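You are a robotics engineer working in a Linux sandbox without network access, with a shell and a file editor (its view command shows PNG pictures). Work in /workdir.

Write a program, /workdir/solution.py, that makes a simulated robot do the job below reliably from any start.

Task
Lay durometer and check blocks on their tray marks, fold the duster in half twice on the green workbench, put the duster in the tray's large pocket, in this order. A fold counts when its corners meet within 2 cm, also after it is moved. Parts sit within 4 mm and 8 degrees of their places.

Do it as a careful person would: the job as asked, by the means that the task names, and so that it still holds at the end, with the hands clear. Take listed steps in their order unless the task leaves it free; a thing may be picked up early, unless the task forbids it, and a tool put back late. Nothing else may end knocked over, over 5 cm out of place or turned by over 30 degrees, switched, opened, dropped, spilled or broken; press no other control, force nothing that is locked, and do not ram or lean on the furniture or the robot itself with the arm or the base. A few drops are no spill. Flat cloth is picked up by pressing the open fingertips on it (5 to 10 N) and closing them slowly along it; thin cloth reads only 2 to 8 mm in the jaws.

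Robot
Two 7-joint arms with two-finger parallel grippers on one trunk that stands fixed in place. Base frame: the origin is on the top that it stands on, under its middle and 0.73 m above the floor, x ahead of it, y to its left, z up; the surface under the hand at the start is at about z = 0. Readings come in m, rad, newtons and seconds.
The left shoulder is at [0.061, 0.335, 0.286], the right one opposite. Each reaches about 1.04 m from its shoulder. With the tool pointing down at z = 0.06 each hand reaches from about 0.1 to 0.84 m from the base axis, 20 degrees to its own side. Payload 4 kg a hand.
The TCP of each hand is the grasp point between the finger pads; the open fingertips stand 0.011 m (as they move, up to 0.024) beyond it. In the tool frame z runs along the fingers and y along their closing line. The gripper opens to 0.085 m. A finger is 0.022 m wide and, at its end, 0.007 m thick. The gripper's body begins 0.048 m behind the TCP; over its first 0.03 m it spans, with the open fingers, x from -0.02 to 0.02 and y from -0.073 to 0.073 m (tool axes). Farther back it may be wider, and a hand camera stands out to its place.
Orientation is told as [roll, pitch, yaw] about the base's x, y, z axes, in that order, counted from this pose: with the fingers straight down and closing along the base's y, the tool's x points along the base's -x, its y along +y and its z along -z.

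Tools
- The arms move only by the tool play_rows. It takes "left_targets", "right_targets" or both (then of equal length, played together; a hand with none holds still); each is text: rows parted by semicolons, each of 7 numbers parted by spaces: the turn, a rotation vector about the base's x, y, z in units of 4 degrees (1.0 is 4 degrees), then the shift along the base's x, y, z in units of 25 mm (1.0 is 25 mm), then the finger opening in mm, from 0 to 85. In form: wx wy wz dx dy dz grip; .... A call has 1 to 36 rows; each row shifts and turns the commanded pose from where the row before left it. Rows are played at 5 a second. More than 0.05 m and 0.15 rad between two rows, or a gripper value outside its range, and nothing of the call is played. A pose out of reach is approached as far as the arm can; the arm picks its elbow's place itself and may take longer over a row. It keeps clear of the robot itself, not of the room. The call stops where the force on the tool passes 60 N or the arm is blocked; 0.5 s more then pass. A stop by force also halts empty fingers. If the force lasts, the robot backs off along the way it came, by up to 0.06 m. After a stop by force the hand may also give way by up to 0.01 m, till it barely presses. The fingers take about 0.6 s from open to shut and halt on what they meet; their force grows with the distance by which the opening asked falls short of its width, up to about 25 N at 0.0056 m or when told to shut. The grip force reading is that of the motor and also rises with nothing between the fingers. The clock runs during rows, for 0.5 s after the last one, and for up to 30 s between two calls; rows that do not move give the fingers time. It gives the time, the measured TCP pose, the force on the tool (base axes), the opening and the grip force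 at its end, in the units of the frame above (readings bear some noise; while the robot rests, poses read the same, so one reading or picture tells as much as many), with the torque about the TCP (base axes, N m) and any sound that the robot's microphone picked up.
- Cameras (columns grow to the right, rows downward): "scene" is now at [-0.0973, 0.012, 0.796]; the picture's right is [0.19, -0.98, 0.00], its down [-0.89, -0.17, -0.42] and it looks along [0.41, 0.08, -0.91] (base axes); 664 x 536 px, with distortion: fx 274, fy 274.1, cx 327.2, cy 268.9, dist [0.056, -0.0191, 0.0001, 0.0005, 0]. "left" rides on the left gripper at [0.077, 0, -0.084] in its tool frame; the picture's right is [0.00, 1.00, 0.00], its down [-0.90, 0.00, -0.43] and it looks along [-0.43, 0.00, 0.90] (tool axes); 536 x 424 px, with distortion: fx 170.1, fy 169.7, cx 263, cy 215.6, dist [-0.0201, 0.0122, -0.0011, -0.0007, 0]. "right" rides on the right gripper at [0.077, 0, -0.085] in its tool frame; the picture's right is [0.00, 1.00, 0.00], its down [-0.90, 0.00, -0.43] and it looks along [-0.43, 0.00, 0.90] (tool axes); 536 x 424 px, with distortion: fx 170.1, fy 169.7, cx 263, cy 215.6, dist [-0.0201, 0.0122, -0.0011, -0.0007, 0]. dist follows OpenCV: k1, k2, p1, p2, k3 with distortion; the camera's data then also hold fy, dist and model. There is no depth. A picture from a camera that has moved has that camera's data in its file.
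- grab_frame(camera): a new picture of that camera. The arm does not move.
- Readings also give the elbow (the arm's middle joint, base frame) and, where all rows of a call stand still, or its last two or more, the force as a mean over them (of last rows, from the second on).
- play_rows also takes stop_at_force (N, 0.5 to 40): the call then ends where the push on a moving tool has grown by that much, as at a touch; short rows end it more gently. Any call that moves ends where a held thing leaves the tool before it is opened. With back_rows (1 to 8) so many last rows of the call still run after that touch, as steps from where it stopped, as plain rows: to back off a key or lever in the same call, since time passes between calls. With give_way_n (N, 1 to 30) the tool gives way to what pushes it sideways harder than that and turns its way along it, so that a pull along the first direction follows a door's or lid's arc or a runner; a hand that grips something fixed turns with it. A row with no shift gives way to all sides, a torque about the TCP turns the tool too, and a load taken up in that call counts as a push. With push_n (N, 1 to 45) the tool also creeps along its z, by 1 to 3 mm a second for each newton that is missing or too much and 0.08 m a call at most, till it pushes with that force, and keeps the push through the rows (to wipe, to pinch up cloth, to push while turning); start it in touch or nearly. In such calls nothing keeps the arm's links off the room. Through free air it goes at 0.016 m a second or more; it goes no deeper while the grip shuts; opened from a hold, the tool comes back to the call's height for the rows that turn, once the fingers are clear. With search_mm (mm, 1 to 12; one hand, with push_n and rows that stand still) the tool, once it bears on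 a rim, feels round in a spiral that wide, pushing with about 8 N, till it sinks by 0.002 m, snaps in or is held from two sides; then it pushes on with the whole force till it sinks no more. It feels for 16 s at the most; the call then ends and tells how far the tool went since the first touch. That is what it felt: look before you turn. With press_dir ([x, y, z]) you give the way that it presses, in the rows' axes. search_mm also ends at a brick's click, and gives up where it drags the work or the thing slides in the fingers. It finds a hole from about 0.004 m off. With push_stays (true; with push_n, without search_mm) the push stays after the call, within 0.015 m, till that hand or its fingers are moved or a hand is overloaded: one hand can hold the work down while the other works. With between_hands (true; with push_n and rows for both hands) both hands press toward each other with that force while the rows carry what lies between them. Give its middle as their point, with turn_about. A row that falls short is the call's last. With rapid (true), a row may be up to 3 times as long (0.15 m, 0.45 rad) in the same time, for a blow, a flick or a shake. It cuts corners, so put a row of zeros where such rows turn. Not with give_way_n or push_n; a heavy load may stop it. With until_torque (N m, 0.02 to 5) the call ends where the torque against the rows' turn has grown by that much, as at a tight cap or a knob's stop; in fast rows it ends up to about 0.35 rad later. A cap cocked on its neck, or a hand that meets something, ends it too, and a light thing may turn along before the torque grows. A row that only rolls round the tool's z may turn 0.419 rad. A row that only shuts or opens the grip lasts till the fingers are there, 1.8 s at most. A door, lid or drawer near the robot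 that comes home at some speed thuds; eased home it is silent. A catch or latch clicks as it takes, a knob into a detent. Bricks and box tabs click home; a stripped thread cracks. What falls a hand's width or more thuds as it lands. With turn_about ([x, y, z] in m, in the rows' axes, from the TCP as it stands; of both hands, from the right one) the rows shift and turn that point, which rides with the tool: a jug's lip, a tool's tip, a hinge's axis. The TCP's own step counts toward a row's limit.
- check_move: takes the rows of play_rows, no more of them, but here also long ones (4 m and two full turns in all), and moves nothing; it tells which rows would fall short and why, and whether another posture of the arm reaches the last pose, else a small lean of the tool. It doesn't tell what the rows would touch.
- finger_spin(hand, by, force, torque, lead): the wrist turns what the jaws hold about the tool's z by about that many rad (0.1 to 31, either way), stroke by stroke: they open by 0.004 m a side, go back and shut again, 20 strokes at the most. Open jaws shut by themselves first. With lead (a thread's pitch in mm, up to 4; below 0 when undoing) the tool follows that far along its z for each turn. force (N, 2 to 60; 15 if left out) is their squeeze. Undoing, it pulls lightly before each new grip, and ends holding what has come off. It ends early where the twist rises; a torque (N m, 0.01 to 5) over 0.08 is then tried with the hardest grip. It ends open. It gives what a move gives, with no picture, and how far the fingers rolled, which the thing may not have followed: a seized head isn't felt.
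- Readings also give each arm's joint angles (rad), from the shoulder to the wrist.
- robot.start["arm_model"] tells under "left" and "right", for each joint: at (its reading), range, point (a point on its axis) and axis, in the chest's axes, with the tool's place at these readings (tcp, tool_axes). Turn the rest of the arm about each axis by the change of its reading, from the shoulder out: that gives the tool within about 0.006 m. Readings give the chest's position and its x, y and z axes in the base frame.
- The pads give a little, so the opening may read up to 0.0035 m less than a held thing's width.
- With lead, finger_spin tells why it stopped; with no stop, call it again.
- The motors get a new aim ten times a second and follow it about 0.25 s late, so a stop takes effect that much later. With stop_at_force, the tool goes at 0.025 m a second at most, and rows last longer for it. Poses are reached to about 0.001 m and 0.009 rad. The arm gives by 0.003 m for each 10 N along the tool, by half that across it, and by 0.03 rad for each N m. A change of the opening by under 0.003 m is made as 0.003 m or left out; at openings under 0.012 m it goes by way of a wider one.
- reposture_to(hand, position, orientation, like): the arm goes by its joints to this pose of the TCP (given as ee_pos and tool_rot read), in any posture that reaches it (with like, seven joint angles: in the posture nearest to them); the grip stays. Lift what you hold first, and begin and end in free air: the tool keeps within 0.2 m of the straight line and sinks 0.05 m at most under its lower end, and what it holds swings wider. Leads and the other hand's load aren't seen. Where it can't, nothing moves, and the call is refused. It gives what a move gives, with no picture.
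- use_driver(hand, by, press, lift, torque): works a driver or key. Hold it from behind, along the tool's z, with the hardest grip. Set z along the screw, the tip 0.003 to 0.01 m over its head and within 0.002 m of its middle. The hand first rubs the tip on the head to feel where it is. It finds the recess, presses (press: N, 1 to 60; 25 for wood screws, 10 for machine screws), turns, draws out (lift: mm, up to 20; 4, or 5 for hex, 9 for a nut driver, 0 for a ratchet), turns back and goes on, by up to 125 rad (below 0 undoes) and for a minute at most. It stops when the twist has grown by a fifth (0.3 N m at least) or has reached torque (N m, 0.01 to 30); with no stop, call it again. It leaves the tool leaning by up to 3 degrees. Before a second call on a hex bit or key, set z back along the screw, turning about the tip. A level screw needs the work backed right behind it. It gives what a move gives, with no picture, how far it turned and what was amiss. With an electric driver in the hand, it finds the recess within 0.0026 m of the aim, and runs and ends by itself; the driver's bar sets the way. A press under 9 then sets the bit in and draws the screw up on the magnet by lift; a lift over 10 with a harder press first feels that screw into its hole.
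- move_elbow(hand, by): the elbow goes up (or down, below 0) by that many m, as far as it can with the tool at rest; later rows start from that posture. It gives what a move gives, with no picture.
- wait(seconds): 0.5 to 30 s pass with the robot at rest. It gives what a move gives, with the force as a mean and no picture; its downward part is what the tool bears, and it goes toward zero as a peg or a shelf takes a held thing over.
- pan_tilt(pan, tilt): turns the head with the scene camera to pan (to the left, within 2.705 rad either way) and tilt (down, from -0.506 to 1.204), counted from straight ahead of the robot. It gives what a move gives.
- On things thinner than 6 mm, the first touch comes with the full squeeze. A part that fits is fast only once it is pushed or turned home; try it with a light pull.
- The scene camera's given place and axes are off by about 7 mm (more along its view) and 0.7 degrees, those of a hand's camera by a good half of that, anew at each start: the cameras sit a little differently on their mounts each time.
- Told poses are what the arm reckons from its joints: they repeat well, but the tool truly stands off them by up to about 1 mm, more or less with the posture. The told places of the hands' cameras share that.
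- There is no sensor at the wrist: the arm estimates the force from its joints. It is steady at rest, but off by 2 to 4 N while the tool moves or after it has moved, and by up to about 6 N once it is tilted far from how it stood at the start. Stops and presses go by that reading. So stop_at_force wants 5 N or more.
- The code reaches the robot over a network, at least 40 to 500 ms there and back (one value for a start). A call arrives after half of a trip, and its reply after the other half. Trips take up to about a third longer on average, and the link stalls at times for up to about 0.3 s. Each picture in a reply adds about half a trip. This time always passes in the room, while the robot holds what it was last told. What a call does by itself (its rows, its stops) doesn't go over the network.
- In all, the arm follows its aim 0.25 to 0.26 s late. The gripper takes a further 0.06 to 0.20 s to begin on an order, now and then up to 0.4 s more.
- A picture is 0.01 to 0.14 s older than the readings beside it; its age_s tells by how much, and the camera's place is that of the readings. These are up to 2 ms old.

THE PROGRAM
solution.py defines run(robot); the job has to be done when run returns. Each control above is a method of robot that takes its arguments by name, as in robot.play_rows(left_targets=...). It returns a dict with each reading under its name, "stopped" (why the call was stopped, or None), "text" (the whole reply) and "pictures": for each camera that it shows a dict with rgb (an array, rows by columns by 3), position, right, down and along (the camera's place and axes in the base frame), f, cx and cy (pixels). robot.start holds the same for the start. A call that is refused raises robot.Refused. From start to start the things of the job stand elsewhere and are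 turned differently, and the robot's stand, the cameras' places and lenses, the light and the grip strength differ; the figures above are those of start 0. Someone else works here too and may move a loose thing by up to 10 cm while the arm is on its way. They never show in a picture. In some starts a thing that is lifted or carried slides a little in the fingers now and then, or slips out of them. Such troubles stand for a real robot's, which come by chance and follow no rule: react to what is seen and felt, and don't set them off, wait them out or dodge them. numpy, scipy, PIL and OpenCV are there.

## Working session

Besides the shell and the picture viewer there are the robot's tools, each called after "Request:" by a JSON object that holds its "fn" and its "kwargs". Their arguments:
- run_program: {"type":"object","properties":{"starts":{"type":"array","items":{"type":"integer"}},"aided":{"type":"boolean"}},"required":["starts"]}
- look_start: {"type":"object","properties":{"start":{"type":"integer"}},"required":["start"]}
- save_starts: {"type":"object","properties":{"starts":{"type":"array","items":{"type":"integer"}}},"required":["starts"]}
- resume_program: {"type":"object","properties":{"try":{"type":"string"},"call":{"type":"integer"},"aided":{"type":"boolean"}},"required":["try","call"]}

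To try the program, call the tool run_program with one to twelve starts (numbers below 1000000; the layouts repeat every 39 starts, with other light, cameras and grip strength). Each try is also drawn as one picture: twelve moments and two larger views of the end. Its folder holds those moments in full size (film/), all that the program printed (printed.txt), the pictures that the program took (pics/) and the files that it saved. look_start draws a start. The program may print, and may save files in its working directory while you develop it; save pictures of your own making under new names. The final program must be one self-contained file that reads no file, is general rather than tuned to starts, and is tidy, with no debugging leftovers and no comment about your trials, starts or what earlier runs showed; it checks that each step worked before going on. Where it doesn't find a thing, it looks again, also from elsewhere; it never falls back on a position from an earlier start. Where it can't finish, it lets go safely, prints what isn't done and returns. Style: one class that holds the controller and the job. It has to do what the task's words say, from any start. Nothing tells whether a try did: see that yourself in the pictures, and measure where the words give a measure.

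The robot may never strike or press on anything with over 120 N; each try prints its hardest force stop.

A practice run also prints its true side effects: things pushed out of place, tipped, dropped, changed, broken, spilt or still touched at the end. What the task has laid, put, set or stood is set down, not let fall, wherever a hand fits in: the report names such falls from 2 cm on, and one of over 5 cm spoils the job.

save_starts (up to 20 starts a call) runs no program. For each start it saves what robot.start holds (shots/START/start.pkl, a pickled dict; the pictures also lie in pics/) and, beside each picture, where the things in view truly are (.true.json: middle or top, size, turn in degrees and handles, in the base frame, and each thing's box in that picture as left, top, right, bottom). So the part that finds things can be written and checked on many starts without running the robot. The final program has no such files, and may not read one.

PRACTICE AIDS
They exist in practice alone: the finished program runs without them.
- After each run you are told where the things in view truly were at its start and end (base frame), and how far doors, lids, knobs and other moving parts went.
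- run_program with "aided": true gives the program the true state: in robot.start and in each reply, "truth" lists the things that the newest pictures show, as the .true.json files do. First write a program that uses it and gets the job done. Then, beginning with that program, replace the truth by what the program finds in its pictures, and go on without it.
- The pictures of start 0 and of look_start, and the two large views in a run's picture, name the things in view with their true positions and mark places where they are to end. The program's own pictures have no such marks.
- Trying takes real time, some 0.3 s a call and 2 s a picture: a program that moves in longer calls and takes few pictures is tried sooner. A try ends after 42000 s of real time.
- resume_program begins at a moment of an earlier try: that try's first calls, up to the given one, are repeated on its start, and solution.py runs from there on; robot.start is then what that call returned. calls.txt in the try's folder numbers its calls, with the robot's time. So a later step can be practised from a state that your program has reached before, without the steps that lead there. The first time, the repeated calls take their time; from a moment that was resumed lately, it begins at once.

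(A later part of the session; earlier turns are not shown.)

```bash
cd /workdir; cat src/a_head.py src/c_motion.py
```

```text
import math
from collections import namedtuple

import cv2
import numpy as np
from scipy.optimize import least_squares
from scipy.spatial.transform import Rotation

PI = math.pi
HANDS = ("left", "right")
SENSE = {"left": 1, "right": -1}
DOWN = np.diag([-1.0, 1.0, -1.0])
UP = np.array([0.0, 0.0, 1.0])
LEVEL = np.zeros(2)

# The robot
SHOULDER = {"left": np.array([0.061, 0.335, 0.286]), "right": np.array([0.061, -0.335, 0.286])}
POSTS = np.array([[0.0, 0.0], [0.061, 0.335], [0.061, -0.335]])
UPPER_ARM, FOREARM, TOOL = 0.421, 0.314, 0.31
FINGERTIP = np.array([0.011, 0.007])
CAMERA_OFFSET = 0.077
CRUISE, CARRY, STEEPEST = 0.11, 0.042, 0.87
PARKING = {"left": np.array([0.42, 0.44, 0.22]), "right": np.array([0.33, -0.60, 0.22])}

# The parts. Their own x runs along the label or from the dial to the foot; the jaws close across it.
# A block that has tumbled falls onto its next face once it is tipped by a certain angle. Of a part that leans on
# something only the rough place is known.
Shape = namedtuple("Shape", "length width height grip_along grip_height radius tipping")
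BLOCK = Shape(0.030, 0.030, 0.020, 0.0, 0.0095, 0.022, 0.0)
ON_SIDE, UPSIDE_DOWN = BLOCK._replace(length=0.020, height=0.030, tipping=0.87), BLOCK._replace(tipping=1.25)
SHAPES = {"durometer": Shape(0.103, 0.026, 0.024, 0.011, 0.004, 0.057, 0.0), "yellow": BLOCK, "red": BLOCK, "blue": BLOCK}
BLOCKS = ("yellow", "red", "blue")
ASKEW = {"durometer": Shape(0.103, 0.026, 0.04, 0.0, 0.004, 0.07, 0.0), **dict.fromkeys(BLOCKS, Shape(0.036, 0.036, 0.04, 0.0, 0.004, 0.03, 0.0))}
DIAL_RADIUS, DIAL_OFFSET = 0.023, 0.0265

# The tray. Its x runs along the row of marks and its y from the marks to the pocket.
TRAY_HALF = np.array([0.125, 0.155])
POCKET_FLOOR, RECESS_FLOOR, FOAM, RIM = 0.008, 0.011, 0.017, 0.03
MARKS = {"durometer": (-0.055, -0.107), "yellow": (0.020, -0.107), "red": (0.0585, -0.107), "blue": (0.097, -0.107)}
POCKET, POCKET_HALF = np.array([0.0, 0.043]), np.array([0.117, 0.104])

# The duster. To be spread it is held by a pleat, which the jaws gather from an opening (mm): NIP as a rule, TOP for
# the upper of two layers. To be folded it is slid so far that it overhangs the bench, and clamped by its faces: the
# fingers come in from its sides, at a SLANT from the vertical, with a CLEARANCE from the bench, and take a BITE of it.
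SIDE = 0.33
NIP, TOP = 52.0, 40.0
OVERHANG, CLEARANCE, BITE = 0.026, 0.015, 0.024
SLANT, SPLAY = 1.05, 0.1
FAR_LEFT, NEAR_LEFT, NEAR_RIGHT, FAR_RIGHT = range(4)

# Ranges of hue, saturation and value in pictures balanced so that the bench has BENCH_RGB.
BENCH_RGB = np.array([0.53, 0.59, 0.43])
COLOURS = {
    "green": ((62, 115), (0.13, 0.50), (0.20, 2.0)),
    "orange": ((17, 37), (0.62, 1.0), (0.12, 2.0)),
    "yellow": ((40, 76), (0.55, 1.0), (0.22, 2.0)),
    "red": ((-15, 18), (0.50, 1.0), (0.12, 2.0)),
    "blue": ((190, 240), (0.25, 1.0), (0.10, 2.0)),
    "teal": ((124, 190), (0.15, 1.0), (0.10, 0.6)),
    "white": ((-60, 300), (0.0, 0.33), (0.55, 2.0)),
    "dark": ((-60, 300), (0.0, 1.0), (0.0, 0.40)),
}

View = namedtuple("View", "rgb place axes lens")
Plan = namedtuple("Plan", "grid rgb hsv seen step")
Place = namedtuple("Place", "point angle base shape", defaults=[None])
Grasp = namedtuple("Grasp", "hand yaw pitch width final")
Hold = namedtuple("Hold", "hand name shape width pitch offset turn")
Corner = namedtuple("Corner", "tip inward angle blunt")
Pinch = namedtuple("Pinch", "anchor outward yaw opening")
Clamp = namedtuple("Clamp", "y span")
Sheet = namedtuple("Sheet", "edge middle half angle corners")


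def wrap(angle, period=2 * PI):
    return (angle + period / 2) % period - period / 2


def unit(vector):
    vector = np.asarray(vector, float)
    return vector / max(np.linalg.norm(vector), 1e-9)


def distance(a, b):
    return np.linalg.norm(np.asarray(a)[..., :2] - np.asarray(b)[..., :2], axis=-1)


def heading(vector):
    return math.atan2(vector[1], vector[0])


def towards(angle):
    return np.array([math.cos(angle), math.sin(angle)])


def normal(vector):
    return np.array([-vector[1], vector[0]])


def frame(angle):
    """Rows: the two level axes of something that is turned by this angle."""
    return np.array([towards(angle), normal(towards(angle))])


def at(point, z):
    return np.array([point[0], point[1], z])


def outside(points, corners):
    """About how far the points lie outside the convex hull of the corners; below 0 inside."""
    corners = np.asarray(corners)
    hull = corners[cv2.convexHull(corners.astype(np.float32), returnPoints=False)[:, 0]]
    sides = np.roll(hull, -1, axis=0) - hull
    normals = np.stack([sides[:, 1], -sides[:, 0]], 1) / np.maximum(np.linalg.norm(sides, axis=1), 1e-9)[:, None]
    return (np.asarray(points)[..., :2] @ normals.T - (hull * normals).sum(1)).max(-1)


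def rectangle(centre, half, angle):
    return centre + (np.array([[1, 1], [-1, 1], [-1, -1], [1, -1]]) * half) @ frame(angle)


def tip_depth(opening):
    """How far the fingertips stand beyond the TCP at this opening (mm)."""
    return 0.024 - 0.013 * (opening / 85.0) ** 2.3


def attitude(yaw, tilt):
    """Tool axes for a turn about the vertical followed by a lean (a level rotation vector)."""
    return (Rotation.from_rotvec([tilt[0], tilt[1], 0]) * Rotation.from_rotvec([0, 0, yaw])).as_matrix() @ DOWN


def way(position=None, yaw=None, grip=None, tilt=None):
    """A waypoint. What is left out stays as it is; the lean is then the least that reaches."""
    return position, yaw, grip, tilt


def project(view, points):
    """The pixels at which points of the base frame appear."""
    local = (points - view.place) @ view.axes.T
    depth = np.maximum(local[..., 2], 1e-3)
    x, y = np.clip(local[..., 0] / depth, -2.5, 2.5), np.clip(local[..., 1] / depth, -2.5, 2.5)
    fx, fy, cx, cy, k1, k2, p1, p2, k3 = view.lens
    r2 = x * x + y * y
    radial = 1 + r2 * (k1 + r2 * (k2 + r2 * k3))
    pixels = np.stack([fx * (x * radial + 2 * p1 * x * y + p2 * (r2 + 2 * x * x)) + cx,
                       fy * (y * radial + 2 * p2 * x * y + p1 * (r2 + 2 * y * y)) + cy], -1)
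    return np.where((r2 < 3.6)[..., None], pixels, -1.0)


def along_ray(view, points, z_from, z_to):
    """Where the lines of sight through points at one height pass another height."""
    return view.place[:2] + (points - view.place[:2]) * (view.place[2] - z_to) / (view.place[2] - z_from)


def plan_view(view, centre, half, z, step):
    """The picture redrawn as a map of the level plane at height z."""
    half = np.broadcast_to(half, 2)
    xs, ys = (centre[k] + np.arange(-half[k], half[k], step) for k in (0, 1))
    grid = np.stack(np.meshgrid(xs, ys, indexing="ij"), -1)
    pixels = project(view, np.dstack([grid, np.full(grid.shape[:2], z)])).astype(np.float32)
    rgb = cv2.remap(view.rgb, pixels, None, cv2.INTER_LINEAR)
    hsv = cv2.cvtColor(rgb, cv2.COLOR_RGB2HSV)
    hsv[..., 0] = (hsv[..., 0] + 60) % 360 - 60
    seen = ((pixels > 1) & (pixels < np.array(view.rgb.shape[1::-1]) - 2)).all(-1)
    return Plan(grid, rgb, hsv, seen, step)


def coloured(plan, *colours):
    mask = np.zeros_like(plan.seen)
    for colour in colours:
        low, high = np.array(COLOURS[colour]).T
        mask |= ((plan.hsv >= low) & (plan.hsv <= high)).all(-1)
    return mask & plan.seen


def grown(plan, mask, by):
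    """The mask widened by a length, or narrowed if that is below 0."""
    size = 2 * max(1, round(abs(by) / plan.step)) + 1
    kernel = cv2.getStructuringElement(cv2.MORPH_ELLIPSE, (size, size))
    return (cv2.dilate if by > 0 else cv2.erode)(mask.astype(np.uint8), kernel) > 0


def opened(plan, mask, by):
    return grown(plan, grown(plan, mask, -by), by)


def closed(plan, mask, by):
    return grown(plan, grown(plan, mask, by), -by)


def patches(plan, mask, least, most=np.inf):
    """The connected patches of a mask whose area lies between the limits, holes filled, largest first."""
    contours = cv2.findContours(mask.astype(np.uint8), cv2.RETR_EXTERNAL, cv2.CHAIN_APPROX_NONE)[0]
    areas = [(cv2.contourArea(contour) + len(contour) / 2) * plan.step ** 2 for contour in contours]
    return [cv2.drawContours(np.zeros(mask.shape, np.uint8), contours, int(k), 1, -1) > 0
            for k in np.argsort(areas)[::-1] if least <= areas[k] <= most]


def contour(plan, patch):
    """The points along the patch's edge, in order."""
    longest = max(cv2.findContours(patch.astype(np.uint8), cv2.RETR_EXTERNAL, cv2.CHAIN_APPROX_NONE)[0], key=len)
    return plan.grid[longest[:, 0, 1], longest[:, 0, 0]]


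def rim(plan, patch):
    return patch & ~grown(plan, patch, -plan.step)


def share_around(plan, patch, mask, near=0.003, far=0.010):
    """Which share of the patch's surroundings the mask covers."""
    return mask[grown(plan, patch, far) & ~grown(plan, patch, near)].mean()


def main_axis(points, weights=None):
    return np.linalg.eigh(np.cov(points.T, aweights=weights))[1][:, 1]


def share(edge):
    """Which share of the spread duster's area an outline encloses."""
    return cv2.contourArea(edge.astype(np.float32)) / SIDE ** 2


def sheet_of(edge):
    """The rectangle that fits an outline best. Its corners run from far left by near left to far right."""
    middle, sides, degrees = cv2.minAreaRect(edge.astype(np.float32))
    quarters = round(degrees / 90)
    fit = least_squares(lambda x: outside(edge, rectangle(x[:2], x[2:4], x[4])),
                        [*middle, *np.roll(sides, quarters) / 2, math.radians(degrees - 90 * quarters)],
                        x_scale=[1, 1, 1, 1, 6], loss="cauchy", f_scale=0.002).x
    middle, half, angle = fit[:2], fit[2:4], fit[4]
    return Sheet(edge, middle, half, angle, [Corner(tip, towards(angle + (2 * k - 3) * PI / 4), PI / 2, distance(edge, tip).min())
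                                             for k, tip in enumerate(rectangle(middle, half, angle))])


def tip_of(points, inward):
    """The middle of the points that lie least far in this direction."""
    tip = points[points @ inward < (points @ inward).min() + 0.002].mean(0)
    return tip - inward * (tip @ inward - (points @ inward).min())


def is_pointed(edge, tip):
    """Whether the outline runs out in a point here, which it doesn't where a corner is tucked under."""
    run = np.roll(edge, -distance(edge, tip).argmin(), axis=0)
    first, second = (unit(side[np.argmax(distance(side, run[0]) > 0.02)] - run[0]) for side in (run, run[::-1]))
    return first @ second > -0.55


def corner_of(edge, guess, inward, reach=0.06):
    """The corner of an outline near the guess, with the angle of its flanks and how far the tip falls short of their crossing."""
    near = np.flatnonzero(distance(edge, guess) < reach)
    if len(near) == 0:
        return None
    for _ in range(3):
        index = near[(edge[near] @ inward).argmin()]
        flanks = []
        for sense in (1, -1):
            run = np.roll(edge, -index, axis=0)[::sense]
            lengths = np.maximum.accumulate(distance(run, edge[index]))
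            flank = run[(lengths > 0.022) & (lengths < 0.075)]
            if len(flank) < 5:
                return None
            axis = main_axis(flank)
            flanks.append((flank.mean(0), axis * np.sign(axis @ (flank.mean(0) - edge[index]))))
        (first, along_first), (second, along_second) = flanks
        inward = unit(along_first + along_second)
    tip = tip_of(edge[near], inward)
    crossing = first + along_first * np.linalg.lstsq(np.array([along_first, -along_second]).T, second - first, rcond=None)[0][0]
    return Corner(tip, inward, math.acos(np.clip(along_first @ along_second, -1, 1)), distance(tip, crossing))


def sharp_corners(edge):
    """The square and pointed corners of an outline."""
    polygon = cv2.approxPolyDP(edge.astype(np.float32), 0.006, True)[:, 0]
    corners = []
    for before, point, after in zip(np.roll(polygon, 1, axis=0), polygon, np.roll(polygon, -1, axis=0)):
        inward = unit(unit(before - point) + unit(after - point))
        corner = corner_of(edge, point, inward, 0.02) if inward @ (edge.mean(0) - point) > 0 else None
        if corner and is_sharp(corner, 2.0) and all(distance(corner.tip, other.tip) > 0.03 for other in corners):
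            corners.append(corner)
    return corners


def is_sharp(corner, slack=1.0):
    return abs(corner.angle - PI / 2) < 0.2 * slack and corner.blunt < 0.007 * slack


def far_tips(sheet):
    """The tips of the far corners of a duster that lies spread, with a straight side between them. None if it doesn't."""
    left, right = (corner_of(sheet.edge, corner.tip, corner.inward) for corner in sheet.corners[::3])
    pointed = all(corner and is_sharp(corner, 1.5) and corner.blunt + rough.blunt < 0.018 for corner, rough in zip((left, right), sheet.corners[::3]))
    spread = pointed and share(sheet.edge) > 0.8 and abs(sheet.angle) < 0.3 and distance(left.tip, right.tip) > SIDE - 0.018
    return {"left": left.tip, "right": right.tip} if spread else None


def creasing(view, edge, z, tips):
    """How far the darkest line inside an outline near these tips, of a wrinkle or of a layer's edge, stands out from the grain."""
    plan = plan_view(view, edge.mean(0), np.ptp(edge, axis=0) / 2 + 0.02, z, 0.001)
    shade, lines = np.log(plan.rgb[..., 1] + 0.01), []
    for angle in np.arange(0, PI, PI / 12):
        along, across = np.tensordot(frame(angle), np.mgrid[-16:17, -16:17], 1)
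        bands = [np.exp(-(along / 9) ** 2 - ((across - aside) / 1.6) ** 2) for aside in (-5, 0, 5)]
        before, line, after = (cv2.filter2D(shade, -1, band / band.sum()) for band in bands)
        lines.append(np.minimum(before, after) - line)
    lines, inside = np.max(lines, axis=0), outside(plan.grid, edge) < -0.019
    near = np.min([distance(plan.grid, tip) for tip in tips], axis=0) < 0.09
    return lines[inside & near].max() / max(np.percentile(lines[inside], 90), 0.015)


def straight_sides(edge):
    """Pairs of corners with a straight edge between them, of which one is pointed, and that edge's length."""
    steps, sides = np.arange(0.01, SIDE, 0.01), []
    for corner in sharp_corners(edge):
        for sense in (1, -1):
            flank = towards(heading(corner.inward) + sense * corner.angle / 2)
            for reach in (0.14, 0.22):
                flank = unit(edge[distance(edge, corner.tip + reach * flank).argmin()] - corner.tip)
            gaps = distance((corner.tip + steps[:, None] * flank)[:, None], edge).min(1)
            length = steps[np.argmax(np.append(gaps[:-1] > 0.012, True))]
            inward, end = towards(heading(flank) - sense * 3 * PI / 4), corner.tip + SIDE * flank
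            tip = edge[distance(edge, end).argmin()]
            sides.append((corner, Corner(tip, inward, PI / 2, distance(tip, end)), length))
    return sides


class Setback(Exception):
    """A step did not work out as it should."""


TROUBLES = (Setback, ValueError, IndexError, cv2.error)


class Job:
    def __init__(self, robot):
        self.robot = robot
        self.state = dict(robot.start)
        self.grip = {hand: min(85.0, 1000 * robot.start[hand + "_width"]) for hand in HANDS}
        self.aim = {}
        self.mounts = {camera: np.zeros(6) for camera in robot.start["pictures"]}
        self.gains = {camera: self.balance(camera, picture) for camera, picture in robot.start["pictures"].items()}
        self.calibrated = set()
        self.bench = self.far_edge = self.tray = self.heap = self.sight = self.hold = None
        self.places, self.finger_side = {}, {}

    # ------------------------------------------------------------------ arms

    def position(self, hand):
        return np.array(self.state[hand + "_ee_pos"])

    def width(self, hand):
        return self.state[hand + "_width"]

    def azimuth(self, hand, point):
        return heading(np.asarray(point)[:2] - SHOULDER[hand][:2])

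    def radius(self, hand, point):
        return distance(point, SHOULDER[hand])

    def pose(self, hand):
        """Position, yaw and lean. The yaw is unwrapped so that it follows the last joint."""
        turn = Rotation.from_euler("xyz", self.state[hand + "_tool_rot"]).as_matrix()
        tilt = unit(np.cross(UP, turn[:, 2])) * math.acos(min(1.0, turn[2, 2]))
        yaw = heading((Rotation.from_rotvec(-tilt).as_matrix() @ turn)[:, 0])
        position = self.position(hand)
        azimuth = self.azimuth(hand, position)
        forearm = heading(position + TOOL * turn[:, 2] - self.state[hand + "_elbow"])
        roll = self.state[hand + "_joint angles"][6]
        guess = PI + azimuth + wrap(forearm - azimuth) + (-roll if hand == "left" else roll)
        guess = self.aim[hand][3] if hand in self.aim and turn[2, 2] < 0.9 else guess
        return np.array([*position, guess + wrap(yaw - guess), tilt[0], tilt[1]])

    def easy_yaw(self, hand, point):
        """The yaw at which the last joint is in the middle of its range."""
        return self.azimuth(hand, point) + PI + (-0.35 if hand == "left" else 0.35)

    def yaw_for(self, hand, point, yaw, period=PI):
        """Of the equivalent yaws, one well within the wrist's range and near the present one."""
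        easy, now = self.easy_yaw(hand, point), self.pose(hand)[3]
        choices = [yaw + k * period for k in range(-8, 9)]
        return min(choices, key=lambda y: abs(y - now) + 20 * max(0.0, abs(y - easy) - 2.15))

    def strain(self, hand, position, tilt):
        """How far the wrist is outside the range that the arm reaches with ease, 0 inside."""
        along = attitude(0.0, tilt)[:, 2]
        wrist = np.asarray(position) - TOOL * along - SHOULDER[hand]
        level, span = math.hypot(wrist[0], wrist[1]), np.linalg.norm(wrist)
        bend = (span ** 2 + FOREARM ** 2 - UPPER_ARM ** 2) / (2 * span * FOREARM)
        slope = math.atan2(wrist[2], level) - math.acos(np.clip(bend, -1, 1))
        forearm = at(unit(wrist[:2]) * math.cos(slope), math.sin(slope))
        kink = math.acos(np.clip(forearm @ along, -1, 1))
        return max(0.0, 0.262 - span, span - 0.70, 0.2 * (kink - 1.85))

    def lean(self, hand, position, axis=None):
        """The least lean about the given level axis (else away from the shoulder) that reaches."""
        if axis is None:
            axis = -normal(towards(self.azimuth(hand, position)))
        tilts = [sign * angle * axis for angle in np.arange(0, 1.0, 0.02) for sign in (1, -1)]
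        strains = []
        for tilt in tilts:
            strains.append(self.strain(hand, position[:3], tilt))
            if strains[-1] == 0:
                break
        return tilts[int(np.argmin(strains))]

    def move(self, paths, step=0.045, turn=0.135, hold=0, pressing=False, **options):
        """Takes the hands through their waypoints together. True if they came to the last ones.

        A hand that presses on something lags its aim, so its rows count from that aim.
        """
        paths = {hand: path if isinstance(path, list) else [path] for hand, path in paths.items()}
        aim = {hand: self.aim[hand] if pressing else self.pose(hand) for hand in paths}
        rows = {hand: [] for hand in paths}
        for k in range(max(len(path) for path in paths.values())):
            goals, count = {}, 1
            for hand, path in paths.items():
                goal = aim[hand].copy()
                if k < len(path):
                    position, yaw, grip, tilt = path[k]
                    goal[:3] = goal[:3] if position is None else position
                    goal[3] = goal[3] if yaw is None else yaw
                    if tilt is not None or position is not None:
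                        goal[4:] = self.lean(hand, goal) if tilt is None else tilt
                    self.grip[hand] = self.grip[hand] if grip is None else grip
                goals[hand], change = goal, goal - aim[hand]
                length = step[k] if isinstance(step, list) else step
                count = max(count, math.ceil(np.linalg.norm(change[:3]) / length),
                            math.ceil(np.linalg.norm(change[3:]) / turn))
            for hand, goal in goals.items():
                poses = np.linspace(aim[hand], goal, count + 1)
                for a, b in zip(poses, poses[1:]):
                    spin = Rotation.from_matrix(attitude(b[3], b[4:]) @ attitude(a[3], a[4:]).T).as_rotvec()
                    rows[hand].append([*np.degrees(spin) / 4, *(b[:3] - a[:3]) / 0.025, self.grip[hand]])
                aim[hand] = goal
        for hand in rows:
            rows[hand] += [[0] * 6 + [self.grip[hand]]] * hold
        self.aim.update(aim)
        return self.play(rows, **options) and all(self.arrived(hand) for hand in paths)

    def play(self, rows, **options):
        for first in range(0, len(next(iter(rows.values()))), 36):
            targets = {hand + "_targets": ";".join(" ".join("%.4f" % v for v in row) for row in part[first:first + 36])
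                       for hand, part in rows.items()}
            self.state.update(self.robot.play_rows(**targets, **options))
            if self.state["stopped"]:
                return False
        return True

    def arrived(self, hand):
        miss = self.pose(hand) - self.aim[hand]
        return np.linalg.norm(miss[:3]) < 0.008 and np.abs(miss[3:]).max() < 0.06

    def line(self, hand, start, goal, yaw_from, yaw_to):
        """Positions and yaws along a straight line, on which the last joint turns evenly."""
        points = np.linspace(start, goal, math.ceil(distance(start, goal) / 0.09) + 2)[:, :3]
        twists = np.linspace(yaw_from - self.easy_yaw(hand, start), yaw_to - self.easy_yaw(hand, goal), len(points))
        return [(point, self.easy_yaw(hand, point) + twist) for point, twist in zip(points, twists)][1:]

    def travel(self, goals):
        """Takes empty hands to their waypoints, above everything that lies on the bench."""
        paths = {}
        for hand, (position, yaw, grip, tilt) in goals.items():
            now = self.pose(hand)
            floor = CRUISE if distance(now, position) > 0.12 else min(CRUISE, position[2])
            start, end = at(now, max(now[2], floor)), at(position, max(position[2], floor))
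            stations = self.line(hand, start, end, now[3], now[3] if yaw is None else yaw)[:-1]
            paths[hand] = [way(start, tilt=now[4:])] * int(start[2] > now[2] + 0.035)
            paths[hand] += [way(point, turn, grip) for point, turn in stations] + [way(position, yaw, grip, tilt)]
        arrived = not paths or self.move(paths, step=0.049, turn=0.145, hold=1)
        for hand in paths:
            if self.position(hand)[2] > 0.2:
                self.raise_elbow(hand)
        return arrived

    def raise_elbow(self, hand):
        """Restores the usual posture, elbow above the line to the hand, if the arm has drifted from it."""
        joints, position = self.state[hand + "_joint angles"], self.position(hand)
        if joints[1] < -0.2 or abs(joints[2]) > 1.1:
            azimuth = self.azimuth(hand, position)
            roll = (self.pose(hand)[3] - PI - azimuth) * (-1 if hand == "left" else 1)
            try:
                self.state.update(self.robot.reposture_to(hand=hand, position=position.tolist(), orientation=self.state[hand + "_tool_rot"],
                                                          like=[-azimuth, 0.4, 0.0, joints[3], 0.0, 1.0, roll]))
            except self.robot.Refused as refusal:
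                print("the %s arm keeps its posture: %s" % (hand, refusal))

    def twist(self, hand):
        return self.pose(hand)[3] - self.easy_yaw(hand, self.position(hand))

    def parking(self, *hands):
        """Waypoints out of the way, for those of the hands that are not there yet."""
        return {hand: way(PARKING[hand], self.easy_yaw(hand, PARKING[hand]) + np.clip(self.twist(hand), -1.5, 1.5))
                for hand in hands if np.linalg.norm(self.position(hand) - PARKING[hand]) > 0.02}
```

```bash
cd /workdir; cat src/d_vision.py
```

```text
    # --------------------------------------------------------------- cameras

    def view(self, camera, picture, gain=1.0):
        """A picture with its camera's pose, corrected by what is known of the mount. An overexposed red is more than it reads."""
        rgb = picture["rgb"] * (gain / 255)
        rgb[(picture["rgb"][..., 0] > 251) & (picture["rgb"][..., 1] < 205), 0] *= 1.18
        axes = Rotation.from_matrix([picture["right"], picture["down"], picture["along"]])
        mount = self.mounts[camera]
        lens = [picture["f"], picture.get("fy", picture["f"]), picture["cx"], picture["cy"], *picture.get("dist", [0] * 5)]
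        return View(rgb.astype(np.float32), picture["position"] + axes.inv().apply(mount[:3]),
                    (Rotation.from_rotvec(mount[3:]) * axes).as_matrix(), lens)

    def look(self, camera):
        return self.view(camera, self.robot.grab_frame(camera=camera)["pictures"][camera], self.gains[camera])

    def balance(self, camera, picture):
        """The gains that give the bench its standard colour in this camera."""
        plan = plan_view(self.view(camera, picture), (0.3, 0.0), (0.2, 0.4), 0.0, 0.005)
        red, green, blue = np.moveaxis(plan.rgb, -1, 0)
        return BENCH_RGB / np.median(plan.rgb[(green > 0.93 * red) & (green > 1.12 * blue) & (green > 0.2)], axis=0)

    def viewpoint(self, hand, point, z, yaw=None, ahead=CAMERA_OFFSET):
        """A waypoint at height z from which the point lies so far beside the tool's axis, on the camera's side."""
        now, axis, options = self.pose(hand)[3], -normal(towards(self.azimuth(hand, point))), []
        for turn in self.easy_yaw(hand, point) + np.linspace(-2.2, 2.2, 15) if yaw is None else [yaw]:
            for lean in sorted(np.arange(-0.7, 0.71, 0.1), key=abs):
                axes = attitude(turn, lean * axis)
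                beside = at(point, 0.0) - ahead * axes[:, 0]
                position = beside + axes[:, 2] * (z - beside[2]) / axes[2, 2]
                strain = self.strain(hand, position, lean * axis)
                options.append((100 * strain + abs(lean) + 0.1 * abs(turn - now), way(position, turn, None, lean * axis)))
                if strain == 0:
                    break
        return min(options, key=lambda option: option[0])[1]

    def look_at(self, hand, point, z, yaw=None, ahead=CAMERA_OFFSET):
        """Takes a picture of the point with one hand, while the other makes room."""
        other = HANDS[hand == "left"]
        self.travel({hand: self.viewpoint(hand, point, z, yaw, ahead), **self.parking(other)})
        return self.look(hand)

    def calibrate(self, hand, point, z):
        """Finds how the hand's camera sits on its mount, from labels at height z seen from several sides."""
        easy, sightings = self.easy_yaw(hand, point), []
        stations = [(-1.9, 0.02, 0.10), (-0.9, 0.11, 0.08), (0.0, 0.02, 0.14), (0.9, 0.077, 0.08), (1.9, 0.05, 0.10)]
        for turn, ahead, height in stations[::1 if self.pose(hand)[3] < easy else -1]:
            view = self.look_at(hand, point, height, easy + turn, ahead)
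            for colour in BLOCKS:
                label = self.label(view, colour, point, z, 0.055)
                if label is not None:
                    sightings.append((colour, view, view.axes @ (at(label, z) - view.place)))

        def misses(mount):
            hits = {}
            for colour, view, ray in sightings:
                place = view.place + view.axes.T @ mount[:3]
                ray = view.axes.T @ Rotation.from_rotvec(mount[3:]).inv().apply(ray)
                hits.setdefault(colour, []).append(place[:2] + ray[:2] * (z - place[2]) / ray[2])
            return np.concatenate([(hit - np.mean(hit, axis=0)).ravel() for hit in hits.values()])

        if len(sightings) >= 4:
            doubt = np.array([0.003] * 3 + [0.005] * 3)
            fit = least_squares(lambda x: np.append(misses(x * doubt) / 0.0003, x), np.zeros(6), loss="soft_l1", f_scale=2)
            if np.median(np.abs(misses(fit.x * doubt))) < 0.0005:
                self.mounts[hand] += fit.x * doubt
                self.calibrated.add(hand)

    # ------------------------------------------------ finding parts and marks

    def spots(self, view, colour, near, z, reach):
        """The patches of a colour about a block's size, nearest first: each one's map, its outline and the ink of its lettering."""
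        plan = plan_view(view, near, reach + 0.03, z, 0.001)
        found = patches(plan, closed(plan, opened(plan, coloured(plan, colour), 0.001), 0.005), 0.0003, 0.003)
        for patch in sorted(found, key=lambda patch: distance(plan.grid[patch].mean(0), near)):
            middle = plan.grid[patch].mean(0)
            fine = plan_view(view, middle, 0.04, z, 0.0004)
            body = coloured(fine, colour) & (outside(fine.grid, plan.grid[patch]) < 0.003)
            body = opened(fine, body, 0.0005)
            if distance(middle, near) > reach or body.sum() < 1000:
                continue
            depth = -outside(fine.grid, fine.grid[rim(fine, body)])
            ground = np.median(fine.rgb[body], axis=0)
            pale = fine.rgb[..., ground.argmin()] / (fine.rgb[..., ground.argmax()] + 0.03)
            pale = (pale - np.median(pale[body])) * (depth > 0.0015)
            peak = np.percentile(pale[depth > 0.0015], 96)
            ink = np.clip(pale - 0.5 * peak, 0, peak / 2) if peak > 0.18 else None
            yield fine, fine.grid[rim(fine, depth > 0) & grown(fine, body, 0.001)], ink

    def lettered(self, view, colour, near, z, reach):
        return next((spot for spot in self.spots(view, colour, near, z, reach) if spot[2] is not None), None)

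    def lettering(self, plan, ink):
        """The middle of a line of lettering and the line's direction."""
        points, weights = plan.grid[ink > 0], ink[ink > 0]
        inside = np.ones(len(points), bool)
        for _ in range(3):
            middle, axis = np.average(points[inside], axis=0, weights=weights[inside]), main_axis(points[inside], weights[inside])
            inside = (np.abs((points - middle) @ frame(heading(axis)).T) < (0.016, 0.007)).all(1)
        return middle, heading(axis)

    def label(self, view, colour, near, z, reach):
        found = self.lettered(view, colour, near, z, reach)
        return self.lettering(found[0], found[2])[0] if found else None

    def fit_box(self, view, edge, z, guess):
        """The place of a box whose outline, mapped at height z, matches this one best, and by how much it misses."""
        def misses(x):
            corners = rectangle(x[:2], np.array(guess.shape[:2]) / 2, x[2])
            corners = [along_ray(view, corners, guess.base + height, z) for height in (0.0, guess.shape.height)]
            return np.append(outside(edge, np.vstack(corners)) - x[3], 3 * x[3])

        fit = least_squares(misses, [*guess.point, guess.angle, 0.0], x_scale=[1, 1, 50, 1], loss="cauchy", f_scale=0.0004)
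        return guess._replace(point=fit.x[:2], angle=fit.x[2]), np.median(np.abs(fit.fun)), abs(fit.x[3])

    def square(self, view, colour, near, base, shape, reach):
        """The place of a check block or of its mark, from its outline and lettering."""
        top = base + shape.height
        found = self.lettered(view, colour, near, top, reach)
        if found is None:
            return None
        plan, edge, ink = found
        guess = Place(*self.lettering(plan, ink), base, shape)
        (point, angle, _, _), miss, _ = self.fit_box(view, edge, top, guess)
        if miss > 0.001 or distance(point, guess.point) > 0.005:
            return None
        # In a label such as "40 A" the space lies just past the middle.
        along, across = np.moveaxis((plan.grid - point) @ frame(angle).T, -1, 0)
        before, after = (ink[(np.abs(along - place) < 0.0015) & (np.abs(across) < 0.007)].sum() for place in (-0.0023, 0.0023))
        return Place(point, angle if before > after else wrap(angle + PI), base, shape)

    def tumbled(self, view, colour, near, reach):
        """The place of a block that shows no lettering on top. Its angle is the one next to that of the place nearby."""
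        z = near.base + BLOCK.height
        for _, edge, _ in self.spots(view, colour, near.point, z, reach):
            fits = [self.fit_box(view, edge, z, Place(edge.mean(0), angle, near.base, shape))
                    for shape, count in ((ON_SIDE, 4), (UPSIDE_DOWN, 2)) for angle in np.arange(count) * PI / 4]
            place, miss, excess = min(fits, key=lambda fit: fit[1] + fit[2] / 4)
            if miss < 0.001 and excess < 0.0025:
                return place._replace(angle=near.angle + wrap(place.angle - near.angle, PI if place.shape is ON_SIDE else PI / 2))
        return None

    def disc(self, view, centre, z):
        """The middle of a pale disc of the dial's size about here, if there is one."""
        spokes = np.array([towards(angle) for angle in np.linspace(0, 2 * PI, 90, endpoint=False)])
        radii = DIAL_RADIUS + np.arange(-0.003, 0.003, 0.0001)
        for _ in range(2):
            points = centre + spokes[:, None] * radii[:, None]
            pixels = project(view, np.dstack([points, np.full(points.shape[:2], z)])).astype(np.float32)
            pale = cv2.remap(view.rgb, pixels, None, cv2.INTER_CUBIC).min(-1)
            edge = points[np.arange(len(spokes)), 5 + (pale[:, :-10] - pale[:, 10:]).argmax(1)]
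            fit = least_squares(lambda x: distance(edge, x) - x[2], [*centre, DIAL_RADIUS], loss="cauchy", f_scale=0.0002)
            centre = fit.x[:2]
        return centre if np.mean(np.abs(fit.fun) < 0.0005) > 0.55 else None

    def durometer(self, view, near, base, reach):
        """The durometer's place, from its dial and its neck."""
        top = base + SHAPES["durometer"].height
        plan = plan_view(view, near, reach + 0.08, top, 0.001)
        radii = np.hypot(*np.mgrid[-28:29, -28:29]) * plan.step
        face, ring = (radii < DIAL_RADIUS - 0.001) * 1.0, (np.abs(radii - DIAL_RADIUS - 0.003) < 0.002) * 1.0
        dial_like = cv2.filter2D(plan.rgb.min(-1), -1, face / face.sum() - ring / ring.sum())
        dial_like[distance(plan.grid, near) > reach + DIAL_OFFSET] = 0
        for _ in range(6):
            guess = plan.grid.reshape(-1, 2)[dial_like.argmax()]
            dial = self.disc(view, guess, top)
            axis = None if dial is None else self.neck(view, dial, base)
            if axis is not None:
                return Place(dial + DIAL_OFFSET * axis, heading(axis), base, SHAPES["durometer"])
            dial_like[distance(plan.grid, guess) < 0.015] = 0
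        return None

    def neck(self, view, dial, base):
        """The direction in which a teal neck leaves the dial. Its side shows too, so it is mapped at half its height."""
        plan = plan_view(view, dial, 0.07, base + 0.013, 0.001)
        ring = (np.abs(distance(plan.grid, dial) - 0.048) < 0.016) & plan.seen
        red, green, blue = plan.rgb[ring].T
        teal = np.clip((2 * green + blue - 3 * red) / (green + 0.1), -0.2, 0.4 * (red < 0.42)) - 0.4 * coloured(plan, "blue")[ring]
        axes, contrasts = np.array([towards(angle) for angle in np.arange(0, 2 * PI, 0.04)]), []
        for axis in axes:
            along, across = ((plan.grid[ring] - dial) @ np.array([axis, normal(axis)]).T).T
            bands = [teal[(np.abs(along - 0.046) < 0.011) & (np.abs(across - place) < half)]
                     for place, half in ((0.0, 0.013), (-0.021, 0.005), (0.021, 0.005))]
            means = [band.sum() / max(len(band), 1) for band in bands]
            contrasts.append(means[0] - max(means[1:]) if means[0] > 0.03 else 0.0)
        best = np.argmax(contrasts)
        weights = np.clip(np.array(contrasts) - 0.6 * contrasts[best], 0, None) * (axes @ axes[best] > 0.9)
        return unit(weights @ axes) if contrasts[best] > 0.07 else None

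    def keyhole(self, view, near, reach):
        """The place of the durometer's mark, from the disc and neck of its pale outline."""
        plan = plan_view(view, near, reach + 0.06, RECESS_FLOOR, 0.0007)
        for patch in patches(plan, coloured(plan, "white"), 0.0018, 0.004):
            depth = cv2.distanceTransform(patch.astype(np.uint8), cv2.DIST_L2, 5) * plan.step
            if abs(depth.max() - DIAL_RADIUS) > 0.003 or share_around(plan, patch, coloured(plan, "dark")) < 0.6:
                continue
            disc = self.disc(view, plan.grid.reshape(-1, 2)[depth.argmax()], RECESS_FLOOR)
            neck = [] if disc is None else plan.grid[patch & (np.abs(distance(plan.grid, disc) - 0.036) < 0.008)]
            if len(neck) > 300:
                axis = unit(neck.mean(0) - disc)
                return Place(disc + DIAL_OFFSET * axis, heading(axis), RECESS_FLOOR)
        return None

    def askew(self, view, name, near, reach):
        """The rough place of a part, from its colour alone; of the durometer, that of its neck."""
        plan = plan_view(view, near.point, reach + 0.03, near.base + 0.02, 0.001)
        found = patches(plan, opened(plan, coloured(plan, name if name in BLOCKS else "teal"), 0.002), 0.0004, 0.003)
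        mark = self.mark(view, name, self.in_tray(MARKS[name]), 0.02)
        found = [plan.grid[patch] for patch in found if not mark or distance(plan.grid[patch].mean(0), mark.point) > 0.008]
        if not found:
            return None
        points = min(found, key=lambda points: distance(points.mean(0), near.point))
        turn = 0.0 if name in BLOCKS else wrap(heading(main_axis(points)) - near.angle, PI)
        return near._replace(point=points.mean(0), angle=near.angle + turn)

    def part(self, view, name, near, reach=0.12):
        if near.shape is ASKEW[name]:
            return self.askew(view, name, near, reach / 2)
        if name == "durometer":
            return self.durometer(view, near.point, near.base, reach)
        upright = self.square(view, name, near.point, near.base, BLOCK, reach)
        reach = distance(upright.point, near.point) - 0.02 if upright else reach
        return reach > 0 and self.tumbled(view, name, near, reach) or upright

    def mark(self, view, name, near, reach=0.12):
        if name == "durometer":
            return self.keyhole(view, near, reach)
        return self.square(view, name, near, RECESS_FLOOR, BLOCK._replace(height=0.0), reach)

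    # ------------------------------------------------------------- overview

    def overview(self, view, z=0.01):
        return plan_view(view, (0.3, 0.0), (0.5, 0.85), z, 0.003)

    def bench_top(self, plan):
        red, green, blue = np.moveaxis(cv2.blur(plan.rgb, (3, 3)), -1, 0)
        return grown(plan, (green - red > 0.036) & (green - blue > 0.1) & (green > 0.42), -0.009)

    def find_bench(self, view):
        plan = self.overview(view, 0.0)
        points = plan.grid[np.any(patches(plan, self.bench_top(plan), 0.015), axis=0)]
        self.bench = rectangle((points.min(0) + points.max(0)) / 2, np.ptp(points, axis=0) / 2 + 0.012, 0.0)

    def find_far_edge(self):
        """Measures how far ahead the bench ends, from right above: where its green drops off for the last time."""
        guess = np.array([self.bench[:, 0].max() - 0.02, self.tray_side() - 0.1])
        plan = plan_view(self.look_at("left", guess - (0.02, 0.0), 0.1, PI), guess, (0.06, 0.08), 0.0, 0.0005)
        red, green, blue = np.median(plan.rgb, axis=1).T
        drops = np.convolve((2 * green - red - blue) / (green + 0.05), np.repeat([-0.1, 0.1], 10), "valid")
        if drops.max() < 0.03:
            raise Setback("the bench's far edge was not found")
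        last = np.flatnonzero(drops > 0.6 * drops.max())[-1]
        self.far_edge = plan.grid[10 + max(range(max(last - 10, 0), last + 1), key=drops.__getitem__), 0, 0]

    def find_heap(self, view):
        """The outline of the duster, wherever it lies on the bench outside the tray."""
        plan = self.overview(view)
        cloth = coloured(plan, "orange") & (outside(plan.grid, self.bench) < 0.02)
        if self.tray:
            cloth &= outside(plan.grid, self.tray_outline()) > 0.015
        found = patches(plan, opened(plan, cloth, 0.003), 0.005)
        if found:
            self.heap = cv2.convexHull(plan.grid[found[0]].astype(np.float32))[:, 0].astype(float)
        return bool(found)

    def find_tray(self, view):
        """Finds the tray by its three coloured marks, which lie in a row on the dark foam."""
        plan = self.overview(view, RECESS_FLOOR)
        on_bench = outside(plan.grid, self.bench) < 0.02
        spots = [[plan.grid[patch].mean(0) for patch in patches(plan, coloured(plan, colour) & on_bench, 0.00008, 0.002)]
                 for colour in BLOCKS]
        span = distance(MARKS["yellow"], MARKS["blue"])
        rows = [(abs(distance(first, last) - span) + distance((first + last) / 2, middle), middle, last - first)
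                for first in spots[0] for middle in spots[1] for last in spots[2]]
        if not rows or min(row[0] for row in rows) > 0.016:
            return False
        _, middle, axis = min(rows, key=lambda row: row[0])
        self.note_mark("red", Place(middle, heading(axis), RECESS_FLOOR))
        return True

    def note_mark(self, name, mark):
        self.tray = Place(mark.point - MARKS[name] @ frame(mark.angle), mark.angle, 0.0)

    def in_tray(self, point):
        return self.tray.point + point @ frame(self.tray.angle)

    def tray_outline(self):
        return rectangle(self.tray.point, TRAY_HALF, self.tray.angle)

    def tray_side(self):
        return self.tray_outline()[:, 1].min()

    def pocket_outline(self):
        return rectangle(self.in_tray(POCKET), POCKET_HALF, self.tray.angle)

    def support(self, point):
        """The height of what lies under a point: the bench, the pocket's floor or the foam with its recesses."""
        if outside(point, self.tray_outline()) > 0:
            return 0.0
        return POCKET_FLOOR if outside(point, self.pocket_outline()) < 0 else FOAM

    def candidates(self, view, name):
        """Where the part may lie, the likeliest place first."""
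        plan = self.overview(view)
        mask = coloured(plan, name) if name in BLOCKS else coloured(plan, "teal") & ~grown(plan, coloured(plan, "blue"), 0.009)
        mask &= outside(plan.grid, self.bench) < 0.01
        green, found = coloured(plan, "green"), []
        for patch in patches(plan, mask, 0.0001, 0.004):
            point, area = plan.grid[patch].mean(0), patch.sum() * plan.step ** 2
            if distance(point, self.in_tray(MARKS[name])) > 0.025:
                found.append((min(area / 0.0007, 1.0) * (0.15 + share_around(plan, patch, green, 0.006, 0.015)), point))
        return [point for score, point in sorted(found, key=lambda entry: -entry[0]) if score > 0.08]
```

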